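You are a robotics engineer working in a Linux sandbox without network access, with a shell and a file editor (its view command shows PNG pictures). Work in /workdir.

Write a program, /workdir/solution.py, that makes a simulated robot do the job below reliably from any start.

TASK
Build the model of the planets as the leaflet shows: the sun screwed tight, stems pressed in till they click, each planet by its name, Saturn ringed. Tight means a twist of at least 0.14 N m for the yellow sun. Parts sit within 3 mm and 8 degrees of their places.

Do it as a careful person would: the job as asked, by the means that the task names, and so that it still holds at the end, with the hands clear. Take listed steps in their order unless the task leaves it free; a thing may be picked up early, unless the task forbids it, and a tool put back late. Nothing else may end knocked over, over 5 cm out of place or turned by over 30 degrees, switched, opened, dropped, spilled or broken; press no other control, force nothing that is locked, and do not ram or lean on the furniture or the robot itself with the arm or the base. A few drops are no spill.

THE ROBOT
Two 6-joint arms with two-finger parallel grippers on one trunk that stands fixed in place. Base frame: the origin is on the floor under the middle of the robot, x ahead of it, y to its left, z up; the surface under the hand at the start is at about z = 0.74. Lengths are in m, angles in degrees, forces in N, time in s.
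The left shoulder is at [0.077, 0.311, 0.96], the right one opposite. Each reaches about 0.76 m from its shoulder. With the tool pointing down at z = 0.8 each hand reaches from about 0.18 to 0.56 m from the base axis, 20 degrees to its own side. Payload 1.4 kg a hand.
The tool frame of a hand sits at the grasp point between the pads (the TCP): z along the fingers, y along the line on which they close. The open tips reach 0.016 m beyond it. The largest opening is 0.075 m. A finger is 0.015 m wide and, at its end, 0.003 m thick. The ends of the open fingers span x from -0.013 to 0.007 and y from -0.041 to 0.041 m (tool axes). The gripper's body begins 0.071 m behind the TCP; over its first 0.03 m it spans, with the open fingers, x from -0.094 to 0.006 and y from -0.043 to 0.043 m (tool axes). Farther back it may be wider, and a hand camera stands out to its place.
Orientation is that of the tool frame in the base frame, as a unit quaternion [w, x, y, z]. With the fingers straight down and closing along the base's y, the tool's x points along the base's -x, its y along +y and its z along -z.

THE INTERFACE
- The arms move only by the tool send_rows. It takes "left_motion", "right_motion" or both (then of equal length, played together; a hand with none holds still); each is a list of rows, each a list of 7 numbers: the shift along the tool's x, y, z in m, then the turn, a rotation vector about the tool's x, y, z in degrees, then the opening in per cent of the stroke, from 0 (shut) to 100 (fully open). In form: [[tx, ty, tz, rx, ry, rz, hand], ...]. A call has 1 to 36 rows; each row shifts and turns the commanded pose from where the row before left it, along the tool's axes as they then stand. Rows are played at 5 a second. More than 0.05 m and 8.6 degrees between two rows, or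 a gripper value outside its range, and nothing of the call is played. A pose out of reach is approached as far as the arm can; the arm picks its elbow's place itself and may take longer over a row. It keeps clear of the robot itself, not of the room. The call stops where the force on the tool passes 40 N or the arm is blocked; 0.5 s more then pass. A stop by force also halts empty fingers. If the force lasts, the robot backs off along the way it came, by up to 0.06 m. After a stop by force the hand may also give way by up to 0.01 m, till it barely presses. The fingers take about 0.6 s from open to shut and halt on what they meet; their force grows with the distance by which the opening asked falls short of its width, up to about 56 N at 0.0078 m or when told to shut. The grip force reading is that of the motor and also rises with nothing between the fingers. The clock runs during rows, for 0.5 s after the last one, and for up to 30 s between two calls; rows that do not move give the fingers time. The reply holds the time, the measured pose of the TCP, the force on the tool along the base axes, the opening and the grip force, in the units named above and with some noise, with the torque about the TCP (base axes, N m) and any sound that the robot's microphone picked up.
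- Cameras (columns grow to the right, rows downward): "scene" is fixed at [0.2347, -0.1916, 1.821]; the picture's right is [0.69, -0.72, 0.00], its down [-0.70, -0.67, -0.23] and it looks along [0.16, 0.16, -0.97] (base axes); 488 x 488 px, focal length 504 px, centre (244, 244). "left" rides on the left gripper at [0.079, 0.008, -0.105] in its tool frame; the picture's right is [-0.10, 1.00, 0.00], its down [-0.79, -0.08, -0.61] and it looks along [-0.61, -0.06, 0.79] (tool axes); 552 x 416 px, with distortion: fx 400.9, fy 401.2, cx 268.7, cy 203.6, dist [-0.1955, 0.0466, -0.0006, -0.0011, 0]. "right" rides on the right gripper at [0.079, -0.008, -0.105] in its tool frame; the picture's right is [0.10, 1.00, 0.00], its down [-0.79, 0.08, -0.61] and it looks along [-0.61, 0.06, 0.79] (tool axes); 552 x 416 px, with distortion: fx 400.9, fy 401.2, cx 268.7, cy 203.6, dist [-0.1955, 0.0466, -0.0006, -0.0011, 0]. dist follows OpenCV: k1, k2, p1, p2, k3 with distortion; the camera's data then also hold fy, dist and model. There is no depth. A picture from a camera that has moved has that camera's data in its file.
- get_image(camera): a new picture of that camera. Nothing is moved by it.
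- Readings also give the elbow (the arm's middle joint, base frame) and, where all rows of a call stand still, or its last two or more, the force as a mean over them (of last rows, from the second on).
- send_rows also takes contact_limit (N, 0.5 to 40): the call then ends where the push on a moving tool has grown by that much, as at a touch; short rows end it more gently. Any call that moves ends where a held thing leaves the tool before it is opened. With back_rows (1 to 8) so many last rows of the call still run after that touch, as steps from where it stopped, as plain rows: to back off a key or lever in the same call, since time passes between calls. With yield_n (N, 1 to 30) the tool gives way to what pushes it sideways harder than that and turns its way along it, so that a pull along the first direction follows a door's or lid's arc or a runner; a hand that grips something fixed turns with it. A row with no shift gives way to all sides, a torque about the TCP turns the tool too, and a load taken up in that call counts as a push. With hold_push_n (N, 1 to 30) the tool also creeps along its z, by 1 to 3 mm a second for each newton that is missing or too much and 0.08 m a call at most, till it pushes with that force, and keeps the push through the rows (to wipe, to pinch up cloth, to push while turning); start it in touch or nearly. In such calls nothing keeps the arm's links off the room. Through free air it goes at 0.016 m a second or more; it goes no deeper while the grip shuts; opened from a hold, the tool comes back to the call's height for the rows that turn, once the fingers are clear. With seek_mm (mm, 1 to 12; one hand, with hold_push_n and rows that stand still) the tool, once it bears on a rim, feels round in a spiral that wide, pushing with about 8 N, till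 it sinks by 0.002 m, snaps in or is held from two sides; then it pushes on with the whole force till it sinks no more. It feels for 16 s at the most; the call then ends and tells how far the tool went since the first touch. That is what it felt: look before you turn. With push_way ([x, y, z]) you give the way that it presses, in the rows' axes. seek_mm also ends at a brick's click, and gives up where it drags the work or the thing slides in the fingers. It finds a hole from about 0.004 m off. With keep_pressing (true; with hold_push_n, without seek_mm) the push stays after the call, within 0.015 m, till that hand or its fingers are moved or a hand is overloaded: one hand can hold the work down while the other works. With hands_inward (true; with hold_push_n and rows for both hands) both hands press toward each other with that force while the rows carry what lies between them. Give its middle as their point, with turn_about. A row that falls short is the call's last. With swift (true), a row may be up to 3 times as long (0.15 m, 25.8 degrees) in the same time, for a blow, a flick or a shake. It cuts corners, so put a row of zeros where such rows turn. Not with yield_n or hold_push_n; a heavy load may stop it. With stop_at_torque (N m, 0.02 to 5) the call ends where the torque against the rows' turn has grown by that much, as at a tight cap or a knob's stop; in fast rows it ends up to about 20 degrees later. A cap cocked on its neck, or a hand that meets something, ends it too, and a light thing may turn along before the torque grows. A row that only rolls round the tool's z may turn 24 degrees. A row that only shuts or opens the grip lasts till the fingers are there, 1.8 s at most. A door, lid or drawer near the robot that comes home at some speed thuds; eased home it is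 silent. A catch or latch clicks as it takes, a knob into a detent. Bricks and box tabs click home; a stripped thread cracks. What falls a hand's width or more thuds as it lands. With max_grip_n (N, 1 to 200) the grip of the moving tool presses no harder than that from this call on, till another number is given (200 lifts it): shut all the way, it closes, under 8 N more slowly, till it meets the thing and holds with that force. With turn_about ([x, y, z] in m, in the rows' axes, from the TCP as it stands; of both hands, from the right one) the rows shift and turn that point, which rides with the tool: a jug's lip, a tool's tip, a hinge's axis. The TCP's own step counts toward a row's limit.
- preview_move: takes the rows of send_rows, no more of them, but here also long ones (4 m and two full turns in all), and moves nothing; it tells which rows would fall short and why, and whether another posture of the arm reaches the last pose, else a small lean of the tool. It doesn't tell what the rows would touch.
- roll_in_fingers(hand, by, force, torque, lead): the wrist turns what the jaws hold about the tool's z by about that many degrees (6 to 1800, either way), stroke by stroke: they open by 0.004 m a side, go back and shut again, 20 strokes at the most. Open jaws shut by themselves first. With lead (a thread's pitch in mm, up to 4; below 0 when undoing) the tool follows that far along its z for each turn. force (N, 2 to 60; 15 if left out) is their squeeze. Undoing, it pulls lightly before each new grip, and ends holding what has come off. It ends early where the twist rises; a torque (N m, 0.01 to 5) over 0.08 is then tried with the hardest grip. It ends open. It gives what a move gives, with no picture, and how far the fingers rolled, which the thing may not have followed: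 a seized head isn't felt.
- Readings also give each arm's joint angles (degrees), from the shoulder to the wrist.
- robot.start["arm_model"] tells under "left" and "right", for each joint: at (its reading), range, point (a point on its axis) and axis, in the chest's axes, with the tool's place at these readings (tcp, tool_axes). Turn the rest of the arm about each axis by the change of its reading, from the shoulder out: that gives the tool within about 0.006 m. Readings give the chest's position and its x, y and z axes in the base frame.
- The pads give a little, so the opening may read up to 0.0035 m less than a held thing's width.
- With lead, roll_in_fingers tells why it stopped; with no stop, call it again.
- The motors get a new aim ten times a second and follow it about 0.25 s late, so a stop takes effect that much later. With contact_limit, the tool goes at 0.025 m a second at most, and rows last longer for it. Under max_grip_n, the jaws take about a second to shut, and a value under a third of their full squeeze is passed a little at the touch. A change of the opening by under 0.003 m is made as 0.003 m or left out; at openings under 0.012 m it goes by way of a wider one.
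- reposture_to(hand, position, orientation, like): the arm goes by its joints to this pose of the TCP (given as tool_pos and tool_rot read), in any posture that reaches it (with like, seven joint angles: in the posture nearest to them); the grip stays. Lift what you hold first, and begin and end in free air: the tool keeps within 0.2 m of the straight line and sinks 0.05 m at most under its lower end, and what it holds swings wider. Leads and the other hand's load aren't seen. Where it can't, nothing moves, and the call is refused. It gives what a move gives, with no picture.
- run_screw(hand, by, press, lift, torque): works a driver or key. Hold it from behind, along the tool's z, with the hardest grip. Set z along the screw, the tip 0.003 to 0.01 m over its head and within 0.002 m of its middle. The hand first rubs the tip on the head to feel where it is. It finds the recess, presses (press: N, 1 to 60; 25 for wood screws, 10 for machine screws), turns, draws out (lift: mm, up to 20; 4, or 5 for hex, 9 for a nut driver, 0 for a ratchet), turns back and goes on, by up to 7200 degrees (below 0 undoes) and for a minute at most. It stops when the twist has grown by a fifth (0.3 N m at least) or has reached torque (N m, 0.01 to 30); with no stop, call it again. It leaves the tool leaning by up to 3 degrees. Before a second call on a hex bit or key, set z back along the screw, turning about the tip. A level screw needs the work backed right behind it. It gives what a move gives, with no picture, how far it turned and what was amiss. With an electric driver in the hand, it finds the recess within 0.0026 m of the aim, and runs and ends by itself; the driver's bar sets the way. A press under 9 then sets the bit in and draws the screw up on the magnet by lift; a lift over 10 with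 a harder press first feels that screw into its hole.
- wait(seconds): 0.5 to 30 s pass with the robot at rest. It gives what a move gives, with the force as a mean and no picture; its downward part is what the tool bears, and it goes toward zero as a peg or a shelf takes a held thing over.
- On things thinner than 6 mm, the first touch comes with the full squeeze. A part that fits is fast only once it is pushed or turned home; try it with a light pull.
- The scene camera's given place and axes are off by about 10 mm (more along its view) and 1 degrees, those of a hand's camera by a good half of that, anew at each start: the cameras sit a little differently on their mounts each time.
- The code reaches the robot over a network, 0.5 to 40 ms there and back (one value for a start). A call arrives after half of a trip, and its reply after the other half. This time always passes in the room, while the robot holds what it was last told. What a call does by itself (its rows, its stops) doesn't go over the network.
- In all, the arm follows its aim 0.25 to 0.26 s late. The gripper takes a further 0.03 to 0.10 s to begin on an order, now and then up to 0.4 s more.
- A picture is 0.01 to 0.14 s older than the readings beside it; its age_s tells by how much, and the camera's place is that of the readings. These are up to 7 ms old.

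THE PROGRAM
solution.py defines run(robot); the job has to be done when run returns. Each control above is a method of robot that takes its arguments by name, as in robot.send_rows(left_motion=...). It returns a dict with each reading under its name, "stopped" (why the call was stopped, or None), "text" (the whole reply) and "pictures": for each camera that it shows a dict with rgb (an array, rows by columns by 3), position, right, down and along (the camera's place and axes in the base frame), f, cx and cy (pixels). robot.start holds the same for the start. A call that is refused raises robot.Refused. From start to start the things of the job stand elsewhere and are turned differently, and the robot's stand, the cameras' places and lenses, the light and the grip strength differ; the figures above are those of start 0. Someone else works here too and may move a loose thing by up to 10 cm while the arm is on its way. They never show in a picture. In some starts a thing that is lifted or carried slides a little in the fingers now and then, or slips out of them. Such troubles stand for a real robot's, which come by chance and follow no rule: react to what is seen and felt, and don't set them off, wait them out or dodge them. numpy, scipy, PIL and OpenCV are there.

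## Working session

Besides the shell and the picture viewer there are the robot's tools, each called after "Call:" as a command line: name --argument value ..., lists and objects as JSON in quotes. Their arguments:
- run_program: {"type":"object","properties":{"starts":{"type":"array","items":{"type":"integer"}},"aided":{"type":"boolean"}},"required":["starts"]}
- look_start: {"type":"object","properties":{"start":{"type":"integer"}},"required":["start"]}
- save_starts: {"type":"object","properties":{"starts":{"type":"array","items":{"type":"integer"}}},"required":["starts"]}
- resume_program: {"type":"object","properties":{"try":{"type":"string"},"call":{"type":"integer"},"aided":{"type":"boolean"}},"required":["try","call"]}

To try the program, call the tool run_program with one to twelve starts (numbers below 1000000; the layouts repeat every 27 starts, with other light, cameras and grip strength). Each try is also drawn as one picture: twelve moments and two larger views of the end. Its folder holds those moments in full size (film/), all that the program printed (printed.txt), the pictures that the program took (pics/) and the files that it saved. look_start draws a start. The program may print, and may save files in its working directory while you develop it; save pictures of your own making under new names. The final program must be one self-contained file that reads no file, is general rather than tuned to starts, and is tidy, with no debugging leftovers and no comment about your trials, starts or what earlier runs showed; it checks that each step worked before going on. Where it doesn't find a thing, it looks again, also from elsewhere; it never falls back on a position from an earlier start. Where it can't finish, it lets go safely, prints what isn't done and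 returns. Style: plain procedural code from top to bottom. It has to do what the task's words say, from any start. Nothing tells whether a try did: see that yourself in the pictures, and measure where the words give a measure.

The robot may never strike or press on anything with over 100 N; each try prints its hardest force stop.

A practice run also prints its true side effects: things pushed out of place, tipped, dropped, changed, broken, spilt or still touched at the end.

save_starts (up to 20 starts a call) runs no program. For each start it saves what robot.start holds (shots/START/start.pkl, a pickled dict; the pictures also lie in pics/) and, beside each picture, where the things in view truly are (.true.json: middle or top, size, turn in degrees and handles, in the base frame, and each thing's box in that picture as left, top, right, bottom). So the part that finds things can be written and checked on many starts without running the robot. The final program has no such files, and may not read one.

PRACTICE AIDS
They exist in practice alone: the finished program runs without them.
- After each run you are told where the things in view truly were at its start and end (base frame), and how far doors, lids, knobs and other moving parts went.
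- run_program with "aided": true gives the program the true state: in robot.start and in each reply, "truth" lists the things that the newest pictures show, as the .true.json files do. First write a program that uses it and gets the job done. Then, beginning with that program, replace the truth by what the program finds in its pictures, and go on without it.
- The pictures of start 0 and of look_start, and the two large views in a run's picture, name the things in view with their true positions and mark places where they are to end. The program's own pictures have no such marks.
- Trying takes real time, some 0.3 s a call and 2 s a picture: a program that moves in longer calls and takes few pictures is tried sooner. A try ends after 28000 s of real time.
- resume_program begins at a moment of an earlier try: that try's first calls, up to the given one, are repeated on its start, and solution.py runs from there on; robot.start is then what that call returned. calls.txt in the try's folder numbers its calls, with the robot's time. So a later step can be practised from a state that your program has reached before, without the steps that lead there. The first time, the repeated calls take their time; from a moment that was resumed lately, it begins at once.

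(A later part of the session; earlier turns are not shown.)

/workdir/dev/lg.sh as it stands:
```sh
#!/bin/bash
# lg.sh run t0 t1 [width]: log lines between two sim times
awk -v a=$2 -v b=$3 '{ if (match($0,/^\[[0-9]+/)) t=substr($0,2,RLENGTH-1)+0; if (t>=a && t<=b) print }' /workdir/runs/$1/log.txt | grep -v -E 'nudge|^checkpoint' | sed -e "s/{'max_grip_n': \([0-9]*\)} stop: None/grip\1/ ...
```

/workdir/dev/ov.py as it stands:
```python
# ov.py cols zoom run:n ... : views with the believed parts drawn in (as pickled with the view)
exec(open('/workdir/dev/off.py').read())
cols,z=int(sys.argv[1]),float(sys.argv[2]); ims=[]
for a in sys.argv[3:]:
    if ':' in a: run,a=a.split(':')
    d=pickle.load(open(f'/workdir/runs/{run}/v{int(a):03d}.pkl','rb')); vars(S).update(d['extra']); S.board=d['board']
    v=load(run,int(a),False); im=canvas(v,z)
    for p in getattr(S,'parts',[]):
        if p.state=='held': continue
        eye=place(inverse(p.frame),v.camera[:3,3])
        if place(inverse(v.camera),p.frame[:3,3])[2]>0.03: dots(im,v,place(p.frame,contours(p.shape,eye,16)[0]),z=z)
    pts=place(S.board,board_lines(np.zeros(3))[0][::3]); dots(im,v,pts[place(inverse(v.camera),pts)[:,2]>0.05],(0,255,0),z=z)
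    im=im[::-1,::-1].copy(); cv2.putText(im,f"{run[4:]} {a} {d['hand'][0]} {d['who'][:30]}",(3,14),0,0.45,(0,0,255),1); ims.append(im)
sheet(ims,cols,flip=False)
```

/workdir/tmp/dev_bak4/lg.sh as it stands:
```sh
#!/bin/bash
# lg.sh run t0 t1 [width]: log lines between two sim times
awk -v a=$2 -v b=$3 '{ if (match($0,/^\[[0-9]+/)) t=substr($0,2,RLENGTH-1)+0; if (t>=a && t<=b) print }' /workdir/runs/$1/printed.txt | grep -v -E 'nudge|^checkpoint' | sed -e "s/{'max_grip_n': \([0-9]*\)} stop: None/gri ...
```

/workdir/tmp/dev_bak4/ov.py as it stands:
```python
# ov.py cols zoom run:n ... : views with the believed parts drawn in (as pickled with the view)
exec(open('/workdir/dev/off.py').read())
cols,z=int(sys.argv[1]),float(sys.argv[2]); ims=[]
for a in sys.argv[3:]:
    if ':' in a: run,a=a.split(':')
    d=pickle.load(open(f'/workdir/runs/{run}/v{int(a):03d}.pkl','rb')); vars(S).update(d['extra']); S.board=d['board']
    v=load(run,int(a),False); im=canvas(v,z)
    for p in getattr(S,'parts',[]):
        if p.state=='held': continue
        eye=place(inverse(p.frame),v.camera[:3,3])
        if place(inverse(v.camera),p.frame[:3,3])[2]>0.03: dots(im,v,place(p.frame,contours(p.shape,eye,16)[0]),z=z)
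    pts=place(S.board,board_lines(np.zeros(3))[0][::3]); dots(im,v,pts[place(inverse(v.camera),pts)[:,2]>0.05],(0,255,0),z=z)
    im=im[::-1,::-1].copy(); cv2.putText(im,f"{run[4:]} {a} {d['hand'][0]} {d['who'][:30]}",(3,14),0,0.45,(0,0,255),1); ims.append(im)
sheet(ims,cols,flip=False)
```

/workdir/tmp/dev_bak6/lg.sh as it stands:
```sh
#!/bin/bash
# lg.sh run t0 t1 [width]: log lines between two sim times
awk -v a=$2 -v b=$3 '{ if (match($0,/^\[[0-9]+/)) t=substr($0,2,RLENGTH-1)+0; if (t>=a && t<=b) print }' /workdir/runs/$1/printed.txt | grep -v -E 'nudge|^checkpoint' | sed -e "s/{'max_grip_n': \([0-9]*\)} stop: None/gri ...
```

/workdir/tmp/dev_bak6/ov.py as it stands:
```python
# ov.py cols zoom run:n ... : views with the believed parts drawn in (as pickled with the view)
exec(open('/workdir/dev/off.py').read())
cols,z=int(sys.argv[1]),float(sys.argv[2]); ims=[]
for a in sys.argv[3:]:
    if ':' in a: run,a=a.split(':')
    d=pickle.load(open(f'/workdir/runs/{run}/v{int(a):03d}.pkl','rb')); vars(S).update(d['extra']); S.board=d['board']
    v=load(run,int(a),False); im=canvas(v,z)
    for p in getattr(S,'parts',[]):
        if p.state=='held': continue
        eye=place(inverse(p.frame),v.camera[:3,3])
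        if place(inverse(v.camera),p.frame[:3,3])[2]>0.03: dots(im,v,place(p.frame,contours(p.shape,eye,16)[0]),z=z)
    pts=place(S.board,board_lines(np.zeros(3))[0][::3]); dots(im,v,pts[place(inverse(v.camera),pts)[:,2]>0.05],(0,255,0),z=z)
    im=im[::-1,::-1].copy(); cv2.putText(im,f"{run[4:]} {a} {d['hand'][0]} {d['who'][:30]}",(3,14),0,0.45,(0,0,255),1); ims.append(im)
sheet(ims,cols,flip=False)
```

```bash
cd /workdir; dev/lg.sh 043_start120 783 799 165 | head -5; grep -h "/racked" runs/043_*/log.txt | grep -v -E "q0\.[789]|q1" | cut -c1-120 | head -50; python3 dev/ov.py 2 1.1 043_start124:132 133 043_start120:110 111
```

```text
[783 c503] v109 long/placed ok q0.89 s1.00 at[380. -46.6 763.1] d[ 0.1 -0. -0.3] lean0.5 intool[14.3 0.2 82.9]
[783 c503] shows long 109 True
[783 c503] DONE set_stem_Venus 55 s, wall 787
[790 c505] travel l [465.6 398.2 864.4] head14 tilt15 room46
[790 c506] v110 long/racked ok q0.43 s1.00 at[463.8 399.5 765.1] d[ 4.5 1.1 -9.6] lean0.5 intool[27.2 2.3 96.1]
[1101 c807] v186 short/racked ok q0.64 s1.00 at[468.9 387.1 756.8] d[-0.9 -0.1 0.8] lean0.7 intool[ 7.5 1.2 77.5]
[1102 c809] v187 short/racked ok q0.63 s1.00 at[468.6 386.4 757.4] d[ 0.3 -0.6 -0.7] lean0.4 intool[ 2.8 -1.9 47.9]
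[1158 c856] v198 short/racked ok q0.67 s1.00 at[514.8 387.4 756.9] d[-1.5 -0.4 0.5] lean0.4 intool[ 6.1 -1.5 76.6]
[1161 c860] v199 short/racked ok q0.59 s1.00 at[514.7 386. 757. ] d[ 0.3 -1.4 -0.1] lean0.3 intool[ 3.9 -0.8 47.7]
[1976 c1449] v367 short/racked FAIL q0.25 s1.00 at[464.1 371.7 757.8] d[0. 0. 0.] lean0.0 intool[14.7 1.2 74.3]
[1985 c1457] v368 short/racked FAIL q0.28 s1.00 at[464.1 371.7 757.8] d[0. 0. 0.] lean0.0 intool[17.  0.2 79. ]
[1356 c1080] v268 short/racked ok q0.66 s1.00 at[513.5 425.8 758.5] d[ 0.3 -1.1 -1. ] lean0.5 intool[ 7.3 -0.7 44.1]
[1424 c1140] v283 short/racked ok q0.67 s1.00 at[560.8 427.7 757.8] d[-0.8 -1.4 0.1] lean0.3 intool[12.1 0.6 74.5]
[2073 c1627] v430 short/racked FAIL q0.25 s1.00 at[428. 412. 758.9] d[0. 0. 0.] lean0.0 intool[18.7 -0.8 77.9]
[2083 c1636] v431 short/racked FAIL q0.26 s1.00 at[428. 412. 758.9] d[0. 0. 0.] lean0.0 intool[13.8 -0.4 75.3]
[2311 c1782] v475 short/racked ok q0.69 s1.00 at[426. 413. 759.7] d[-2.  1.3 -0.1] lean0.4 intool[12.9 1.4 75.7]
[2313 c1784] v476 short/racked ok q0.64 s1.00 at[426.1 413.4 759.7] d[-0.2 0.3 -0. ] lean0.5 intool[ 8.1 0.2 46.5]
[790 c506] v110 long/racked ok q0.43 s1.00 at[463.8 399.5 765.1] d[ 4.5 1.1 -9.6] lean0.5 intool[27.2 2.3 96.1]
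[792 c510] v111 long/racked ok q0.45 s1.00 at[462.3 400. 767.1] d[ 0.7 0.8 -2.2] lean0.8 intool[16.  0.9 73.4]
[884 c632] v132 short/racked ok q0.39 s1.00 at[516.1 337.7 759.3] d[ 0.6 -0.4 -2.2] lean0.4 intool[15.4 1.3 73.5]
[886 c634] v133 short/racked ok q0.60 s0.40 at[511.2 340.5 763.3] d[ 3.5 3.1 -5.1] lean2.2 intool[11.9 2.2 42.8]
[1162 c875] v193 short/racked ok q0.48 s1.00 at[468.5 339.2 761.5] d[-1.  0.4 -2.8] lean2.3 intool[13. -0.3 71.7]
[1163 c877] v194 short/racked ok q0.52 s1.00 at[467.5 338. 761.3] d[ 1.1 -1.1 -0.1] lean2.1 intool[ 8.2 -0.2 48. ]
[753 c502] v105 long/racked ok q0.49 s1.00 at[519.5 392.6 767.7] d[ 4.4  1. -11.5] lean1.0 intool[27.4 2.6 93.4]
[845 c592] v127 short/racked FAIL q0.57 s0.24 at[479.4 323.6 757.7] d[0. 0. 0.] lean0.4 intool[15.  0.7 75.8]
[808 c554] v121 short/racked ok q0.61 s1.00 at[480.6 432.7 757.4] d[ 0.7 0.6 -0.1] lean0.5 intool[ 7.9 0. 47.4]
[856 c599] v131 short/racked ok q0.63 s1.00 at[525.8 432.2 757.2] d[0.1 0.2 0.3] lean0.5 intool[14.4 1.1 74.9]
[858 c602] v132 short/racked ok q0.59 s1.00 at[525.6 432. 758. ] d[ 0. -0.2 -0.8] lean0.5 intool[ 7.4 -0.1 45.5]
[901 c643] v142 short/racked ok q0.64 s1.00 at[570.6 432. 756.9] d[0.7 0.1 0.7] lean0.7 intool[13.6 -0.4 74.2]
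[903 c646] v143 short/racked ok q0.64 s1.00 at[571.1 432.4 757.7] d[-0.8 0.2 -0.7] lean0.7 intool[ 6.4 -0.2 46.1]
[1049 c761] v172 short/racked ok q0.64 s1.00 at[430.3 431.6 760.4] d[-1.2 0.6 0.4] lean1.3 intool[12.5 2.3 75.7]
[1051 c763] v173 short/racked ok q0.56 s1.00 at[430.9 431.8 759.3] d[-0.3 -0.  1.2] lean0.9 intool[ 7.6 0.1 49. ]
```

View /workdir/tmp/a.png

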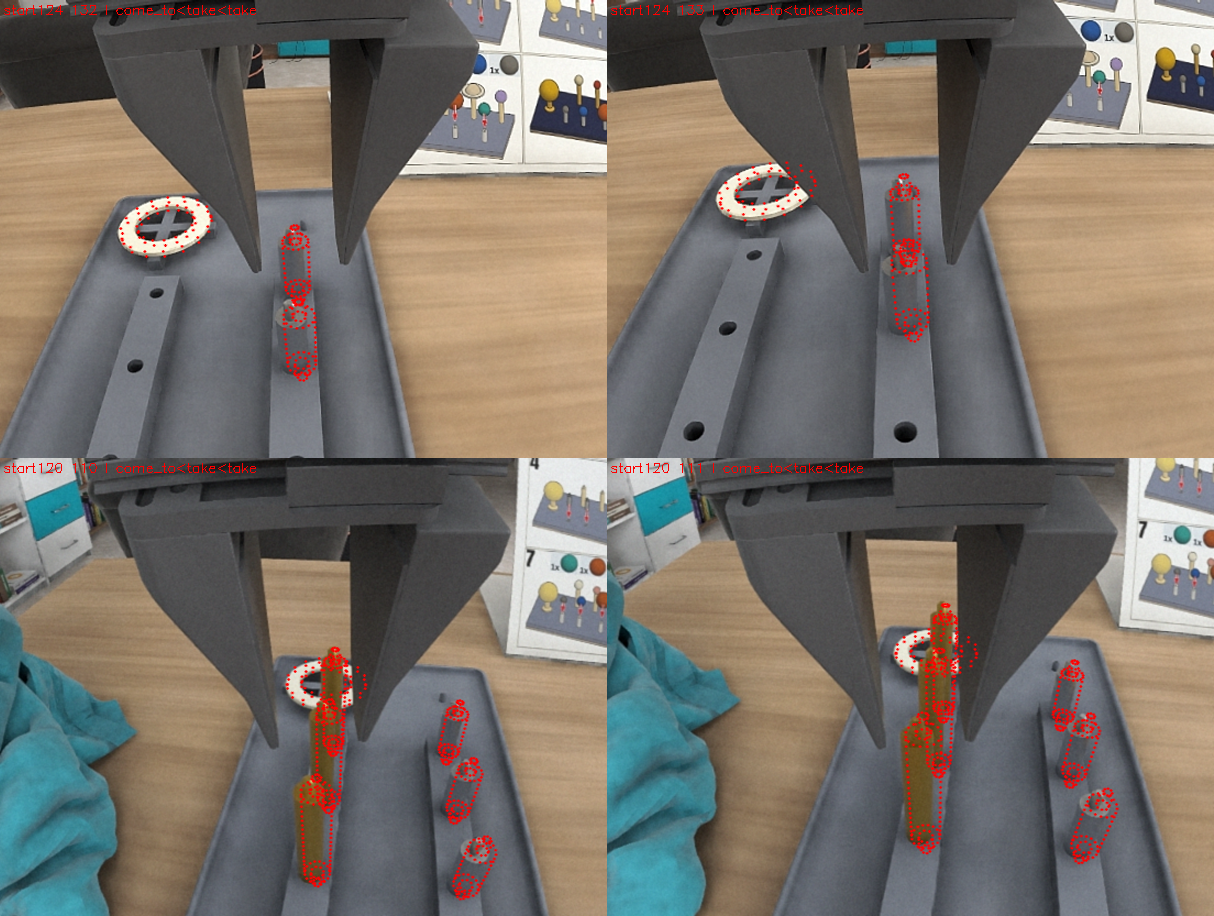

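```bash
cd /workdir/dev; wc -l *.py; cat build.sh
```

```text
   102 ba0.py
    40 ba1.py
    41 cal.py
    33 cal2.py
    17 cal3.py
    14 cam.py
    11 crop.py
     5 ed.py
    70 harness.py
    13 hv.py
    11 ins.py
    37 kin.py
    12 lay.py
   394 m1_base.py
   397 m2_board.py
   305 m3_parts.py
   252 m4_table.py
   368 m5_grip.py
   116 m6_drag.py
   158 m6_lying.py
   169 m7_build.py
   150 m8_begin.py
    12 mont.py
    45 off.py
    14 ov.py
    18 slip.py
    87 trk.py
     8 v.py
    13 vm.py
    40 world.py
     7 x1.py
     4 x10.py
    15 x11.py
     9 x12.py
    12 x13.py
     6 x14.py
    12 x15.py
    13 x16.py
    15 x17.py
     1 x18.py
    24 x19.py
    25 x2.py
    19 x3.py
    15 x4.py
     8 x5.py
    25 x6.py
    16 x7.py
    32 x8.py
    18 x9.py
    12 x_survey.py
    33 xbase.py
    46 xfull.py
    10 xlib.py
     9 xlie.py
    18 xlog.py
  3356 total
#!/bin/bash
# build.sh [experiment.py]: dev build with harness, or the final one without arguments
cd /workdir/dev
if [ -n "$1" ]; then cat m[1-9]*.py harness.py "$1" > ../solution.py; else cat m[1-9]*.py > ../solution.py; fi
python3 -m py_compile ../solution.py && wc -l ../solution.py
```

```bash
cd /workdir/dev; cat m3_parts.py
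```

```text
# ------------------------------------------------------------------- the hand

def loft(levels, spacing):
    """Points on a solid with these rectangular sections (z, x from, x to, y from, y to)."""
    levels, points = np.array(levels), []
    for z in np.arange(levels[0, 0], levels[-1, 0] - 1e-6, -spacing):
        x0, x1, y0, y1 = [np.interp(-z, -levels[:, 0], column) for column in levels.T[1:]]
        x, y = np.meshgrid(np.linspace(x0, x1, 2 + int((x1 - x0) / spacing)),
                           np.linspace(y0, y1, 2 + int((y1 - y0) / spacing)))
        skin = (x == x0) | (x == x1) | (y == y0) | (y == y1) | (z == levels[0, 0])
        points.append(np.c_[x[skin], y[skin], np.full(skin.sum(), z)])
    return np.vstack(points)


FINGER = loft([(0.016, -0.010, 0.005, 0, 0.003), (0.0, -0.027, 0.006, 0, 0.007),
               (-0.06, -0.094, 0.006, 0, 0.027), (-0.072, -0.094, 0.006, 0, 0.03)], 0.004)
BODY = loft([(-0.064, -0.094, 0.006, -0.06, 0.06), (-0.101, -0.094, 0.006, -0.06, 0.06),
             (-0.19, -0.08, 0.0, -0.035, 0.035)], 0.008)
CAMERA = loft([(-0.099, 0.081, 0.097, -0.03, 0.03), (-0.109, 0.069, 0.107, -0.03, 0.03),
               (-0.129, 0.0, 0.107, -0.03, 0.03), (-0.139, 0.0, 0.097, -0.03, 0.03)], 0.005)


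def fingers(gap):
    return [(FINGER + [0, gap / 2, 0]) * [1, side, 1] for side in (-1, 1)]


def unhidden(view, depth=1.0, others=()):
    """Where in the picture neither the hand nor these parts hide what lies this far from the camera."""
    mask = np.ones(view.bright.shape, np.uint8)
    solids = [place(view.tool, solid) for solid in fingers(view.gap) + [BODY[BODY[:, 2] > -0.102]]]
    for points in solids + [place(part.frame, part.shape.skin) for part in others]:
        local = place(inverse(view.camera), points)
        near = (local[:, 2] > 0.01) & (norm(local) < depth) & (norm(local[:, :2]) < 1.4 * local[:, 2])
        if near.any():
            hull = cv2.convexHull(np.int32(project(view, points[near]).round()))
            cv2.fillConvexPoly(mask, hull, 0)
            cv2.polylines(mask, [hull], True, 0, 7)
    return mask


# ------------------------------------------------------------------ the parts

def inside(shape, points):
    radius, z = norm(points[..., :2]), points[..., 2]
    result = (norm(points) < shape.ball) & (z > shape.bottom)
    for low, high, outer in shape.tubes:
        result |= (z > low) & (z < high) & (radius < outer) & (radius >= shape.bore)
    return result


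def shape_of(tubes=(), ball=0.0, bottom=None, bore=0.0):
    """A body of revolution: tubes (z from, z to, radius), and a ball with a flat bottom."""
    shape = SimpleNamespace(
        ball=ball, tubes=tubes, bore=bore,
        bottom=min(tube[0] for tube in tubes) if bottom is None else bottom,
        top=max([ball] + [tube[1] for tube in tubes]),
        radius=max([ball] + [tube[2] for tube in tubes]))
    rings = [(ball * np.cos(angle), max(ball * np.sin(angle), shape.bottom))
             for angle in np.arange(-1.5, 1.58, 0.002 / ball)] if ball else []
    for low, high, outer in tubes:
        rings += [(outer, z) for z in np.arange(low, high, 0.002)]
        rings += [(radius, high) for radius in np.arange(outer, bore, -0.002)]
    shape.skin = np.vstack([radius * level(np.linspace(0, 360, 4 + int(abs(radius) * 3200))) + z * UP
                            for radius, z in rings])
    return shape


def stem_shape(body):
    return shape_of([(-0.010, 0, 0.003), (0, body, 0.006), (body, body + 0.008, 0.0025)])


SHAPES = {name: shape_of([(-0.002, 0, 0.021)] if name == 'Saturn' else [], radius, -depth)
          for name, (radius, depth, _) in BALLS.items()}
SHAPES.update({kind: stem_shape(body) for kind, body in STEM_BODY.items()})
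SHAPES.update({
    'ring': shape_of([(-0.002, 0.002, 0.029)], bore=0.0185),
    'post': shape_of([(0, 0.002, 0.014), (0.008, POST_SHOULDER, 0.007), (POST_SHOULDER, 0.041, 0.0025)]),
    'hole': shape_of([(0, 0, HOLE_RIM)], bore=0.00315),
    'rack hole': shape_of([(0, 0, 0.0035)]),
})


def spread_of(turn, shift):
    """The covariance of a pose with these spreads of its turn and its shift."""
    return np.diag(np.r_[np.broadcast_to(turn, 3), np.broadcast_to(shift, 3)] ** 2)


def new_part(kind, frame, turn=0.01, shift=0.003, state='loose'):
    """A thing with its pose and the doubt about it. It is loose, racked, held or placed."""
    return SimpleNamespace(kind=kind, shape=SHAPES[kind], frame=frame, doubt=spread_of(turn, shift),
                           state=state, seen_from=None)


def changed(part, **changes):
    return SimpleNamespace(**dict(vars(part), **changes))


def tint_of(kind):
    return BALLS[kind][2] if kind in BALLS else TINTS[kind]


def middle_of(part):
    return place(part.frame, STEM_BODY.get(part.kind, 0) / 2 * UP)


def gleams(part):
    """Whether this is a silver stem on its side. It mirrors the table then, and shows
    only the band that mirrors the room above."""
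    return part.kind == 'short' and part.state == 'loose' and 45 < lean_of(part.frame) < 135


def silver(view):
    """From 0 to 1: where the picture has the tint of that band, which lies between the wood's and the tray's."""
    cool = (view.tints - S.cast[view.hand]) @ np.float32([-1, 1])
    tray = np.median(np.r_[cool[tinted(view, TINTS['tray']) & (unhidden(view) > 0)], np.full(2000, 0.49)])
    likeness = np.clip(np.minimum(cool / 0.3, (tray - cool) / 0.09), 0, 1)
    return cv2.morphologyEx(np.float32(likeness), cv2.MORPH_OPEN, np.ones((3, 3)))


def outward_signs(view, points, outward, normals):
    return np.sign(((project(view, points + 0.001 * outward) - project(view, points)) * normals).sum(-1))


def contours(shape, eye, count, sky=None):
    """Points, tangents and outward directions of a shape's contours and rims, as seen from
    each `eye` in its own frame, hidden ones included; or those of the band that mirrors `sky`."""
    facing = np.degrees(np.arctan2(eye[..., 1], eye[..., 0]))[..., None]
    around, lines = (np.arange(count) + 0.5) * 360 / count, []
    if shape.ball:
        toward, across = unit(eye)[..., None, :], level(facing + 90)
        sine = shape.ball / norm(eye)[..., None, None]
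        cos, sin = level(around)[:, :1], level(around)[:, 1:2]
        upward = np.cross(toward, across)
        outward = toward * sine + np.sqrt(1 - sine ** 2) * (across * cos + upward * sin)
        lines.append((shape.ball * outward, upward * cos - across * sin, outward))
    for low, high, outer in shape.tubes:
        steps = np.arange(low + 0.0015, high - 0.001, 0.05 / count)[:, None]
        if sky is None:
            middle, half = facing, np.degrees(np.arccos(np.minimum(outer / norm(eye[..., :2]), 1)))[..., None]
            angles = facing + around[::2 if outer < 0.0031 else 1]
        else:
            middle, half = facing + wrap(bearing(sky) - facing) / 2, 48
            angles = middle + np.linspace(-36, 36, count // 4)
        for z in sorted({low, high}):
            outward = level(angles) if sky is None else np.sign(2 * z - low - high) * UP + 0 * level(angles)
            edge = 0.7 * outer if outer < 0.0031 and z in (shape.bottom, shape.top) else outer
            lines.append((edge * level(angles) + z * UP, level(angles + 90), outward))
            if shape.bore:
                lines.append((shape.bore * level(angles) + z * UP, level(angles + 90), -outward))
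        for side in (-1, 1):
            outward = level(middle + side * half) + 0 * steps
            lines.append((outer * outward + steps * UP, UP + 0 * outward,
                          outward if sky is None else level(middle + side * (half + 70)) + 0 * steps))
    return [np.concatenate(column, -2) for column in zip(*lines)]


def seen_contours(view, part):
    """Those of a part's contours that nothing hides, and their share of all that face the camera."""
    shape, eye = part.shape, place(inverse(part.frame), view.camera[:3, 3])
    sky = part.frame[2, :3] if gleams(part) else None
    points, tangents, outward = contours(shape, eye, 48 if shape.radius > 0.007 else 24, sky)
    steps = np.arange(0.0005, 0.06, 0.0005)[:, None]
    starts, rays = (points + 0.0002 * outward)[:, None], unit(eye - points)[:, None] * steps
    sunk = part.kind in STEM_BODY and part.state in ('racked', 'placed')
    shown = ~inside(shape, starts + rays).any(1) & (points[:, 2] >= (0 if sunk else shape.bottom) - 1e-6)
    if part.kind in ('ring', 'Saturn'):
        shown &= ~inside(shape, starts - rays).any(1)
    pixels = project(view, place(part.frame, points))
    others = [other for other in S.parts if norm(middle_of(other) - middle_of(part)) > 0.005]
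    clear = in_picture(view, pixels) & (sample(unhidden(view, norm(eye) - 0.004, others), pixels) > 0)
    return [line[shown & clear] for line in (points, tangents, outward)], clear[shown].mean()


def fit_part(view, part, reaches):
    """The part as this view shows it, with the share of its contours that is in sight
    and the share of those that lie on edges."""
    (points, tangents, outward), in_sight = seen_contours(view, part)
    fit = changed(part, in_sight=in_sight, quality=0.0)
    if len(points) < 12:
        return fit
    root = np.linalg.cholesky(part.doubt + 1e-12 * np.eye(6))
    image = silver(view) if gleams(part) else view.root

    def moved(x):
        change = root @ x[:6]
        turn = change[:3] if part.shape.tubes else 0 * UP  # A ball's outline doesn't tell its lean.
        return pose(rot(turn) @ part.frame[:3, :3], part.frame[:3, 3] + change[3:])

    def outline(x):
        frame = moved(x)
        return place(frame, points + 0.0002 * x[6] * outward), tangents @ frame[:3, :3].T

    def detect(x, pixels, normals, reach):
        values, offsets = profiles(image, pixels, normals, reach)
        step = ndimage.gaussian_filter1d(values, 1.6, axis=1, order=1)
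        if gleams(part):
            signs = outward_signs(view, place(part.frame, points), outward @ part.frame[:3, :3].T, normals)
            return best_peaks(-step * signs[:, None], True, offsets, reach, 0.035)
        square = crossing(view, pixels[:, None] + normals[:, None] * offsets[:, None], normals[:, None])
        return best_peaks(norm(step), square > 0.15, offsets, reach, 0.07)

    blur = 0.0005 * view.focal[0] / norm(part.frame[:3, 3] - view.camera[:3, 3]) if gleams(part) else 0
    x, covariance, agrees = fit_outline(view, outline, detect, np.ones(7), [reach + blur for reach in reaches], blur)
    fit.frame, fit.doubt = moved(x), root @ covariance[:6, :6] @ root.T
    fit.quality = agrees.mean() * (norm(x[:6]) < 5)
    if gleams(part):
        sides = np.where(tangents[:, 2] > 0, np.sign(np.cross(points, part.frame[2, :3])[:, 2]), 2 * outward[:, 2])
        fit.quality = (fit.quality * min(agrees[sides == side].mean() for side in set(sides))) ** 0.5
    return fit


def tint_share(view, ball):
    """How much of the ball's side that faces the camera has its tint."""
    eye = place(inverse(ball.frame), view.camera[:3, 3])
    pixels = project(view, place(ball.frame, ball.shape.skin[unit(ball.shape.skin) @ unit(eye) > 0.6]))
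    clear = in_picture(view, pixels) & (sample(unhidden(view, norm(eye) - 0.004), pixels) > 0)
    return sample(np.float32(tinted(view, tint_of(ball.kind))), pixels)[clear].sum() / max(clear.sum(), 1)


def refit(view, part, doubt):
    """The part as this view shows it, within this doubt about its pose; None if it isn't shown there."""
    guess = changed(part, doubt=doubt)
    pixels = np.sqrt(np.trace(doubt[3:, 3:]) / 3) * view.focal[0] / norm(part.frame[:3, 3] - view.camera[:3, 3])
    fits = [fit_part(view, guess, [reach for reach in (24, 16, 11, 7, 5) if reach < widest] + [4, 3, 2])
            for widest in (2 * pixels, 4 * pixels + 6)]
    fit = max(fits, key=lambda fit: fit.quality)
    fit = max(fit, fit_part(view, changed(guess, frame=fit.frame), (3, 2)), key=lambda fit: fit.quality)
    part.quality, part.in_sight = fit.quality, fit.in_sight
    least = 0.6 if not part.shape.tubes else 0.5 if part.state == 'loose' and not gleams(part) else 0.39
    if fit.quality < least or fit.in_sight < 0.25:
        return None
    if part.kind in BALLS and tint_share(view, fit) < (0.15 if part.kind == 'Earth' else 0.4):
        return None
    return fit


def doubts_about(view, part):
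    """The likely doubt about a part's pose in this view, and a wider one: the arm's errors
    change with its posture."""
    if part.seen_from is None or part.seen_from is view.camera:
        return [part.doubt]
    way = inverse(part.seen_from) @ view.camera
    drift = 0.0003 + 0.01 * norm(way[:3, 3]) + 0.002 * norm(rotvec(way))
    axes = np.array([1, 1, 0.25 if gleams(part) else 1])
    return [part.doubt + spread_of(2 * drift, drift * axes), part.doubt + spread_of(0.02, (drift + 0.002) * axes)]


def track(view, part):
    """Bring a part's pose up to date from this view; False if the view doesn't show it there."""
    fit = next(filter(None, (refit(view, part, doubt) for doubt in doubts_about(view, part))), None)
    if fit is not None:
        part.frame, part.doubt, part.seen_from = fit.frame, fit.doubt, view.camera
    return fit is not None


def edge_scores(view, part, middles):
    """For the part at each of these places, how well its contours follow edges in the picture."""
    axes, origins = part.frame[:3, :3], middles + part.frame[:3, 3] - middle_of(part)
    points, tangents, outward = contours(part.shape, (view.camera[:3, 3] - origins) @ axes,
                                         20 if part.shape.radius > 0.007 else 8, axes[2] if gleams(part) else None)
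    points = origins[:, None] + points @ axes.T
    pixels, normals = outline_pixels(view, points, tangents @ axes.T)
    if gleams(part):
        image, step = silver(view), 3 * normals * outward_signs(view, points, outward @ axes.T, normals)[..., None]
        scores = sample(image, pixels - step) - sample(image, pixels + step)
    else:
        scores = crossing(view, pixels, normals)
    return (scores * in_picture(view, pixels) * sample(unhidden(view), pixels)).mean(1)


def spot(view, kind):
    """A loose part of this kind that the view shows and that isn't one of the known parts, or None."""
    shape, eye, lying = SHAPES[kind], view.camera[:3, 3], kind in STEM_BODY
    free = unhidden(view, 1.0, S.parts)
    likely = cv2.blur(np.float32(tinted(view, tint_of(kind))), (7, 7)) > 0.5
    if kind in ('ring', 'Earth'):
        likely = cv2.dilate(np.uint8(likely), np.ones((round(2500 * shape.radius),) * 2)) > 0
    if kind == 'short':
        likely = cv2.blur(silver(view), (7, 7)) > 0.6
    pixels = 3.0 * np.argwhere((likely & (free > 0))[::3, ::3])[:, ::-1]
    if not len(pixels):
        return None
    rays, rest = rays_of(view, pixels), shape.radius if lying else -shape.bottom
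    floor = np.full(len(rays), TRAY_FLOOR)
    for _ in range(2):
        middles = eye + rays * ((floor + rest - eye[2]) / np.minimum(rays[:, 2], -0.05))[:, None]
        floor = floor_at(middles)
    middles = middles[(middles[:, 0] > 0.15) & (middles[:, 0] < 0.7) & (norm(middles - eye) < 0.42)]
    guesses = []
    for axis in level(np.arange(0, 180, 12)) if lying else [UP]:
        if len(middles):
            scores = edge_scores(view, new_part(kind, axis_pose(0 * UP, axis)), middles)
            guesses += [(scores[index], middles[index], axis) for index in np.argsort(-scores)[:60]]
    fits, tried = [], []
    for score, middle, axis in sorted(guesses, key=lambda guess: -guess[0]):
        if score > 0.15 and len(tried) < 4 and all(norm(middle - other) > 0.008 for other in tried):
            tried.append(middle)
            for way in (axis, -axis) if lying else (axis,):
                part = new_part(kind, axis_pose(middle - STEM_BODY.get(kind, 0) / 2 * way, way),
                                0.1 if lying else 0.01, (0.004, 0.004, 0.003))
                if track(view, part) and part.in_sight > 0.7 and part.quality > (0.55 if lying or shape.tubes else 0.75):
                    fits.append(part)
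    return max(fits, key=lambda part: part.quality, default=None)
```

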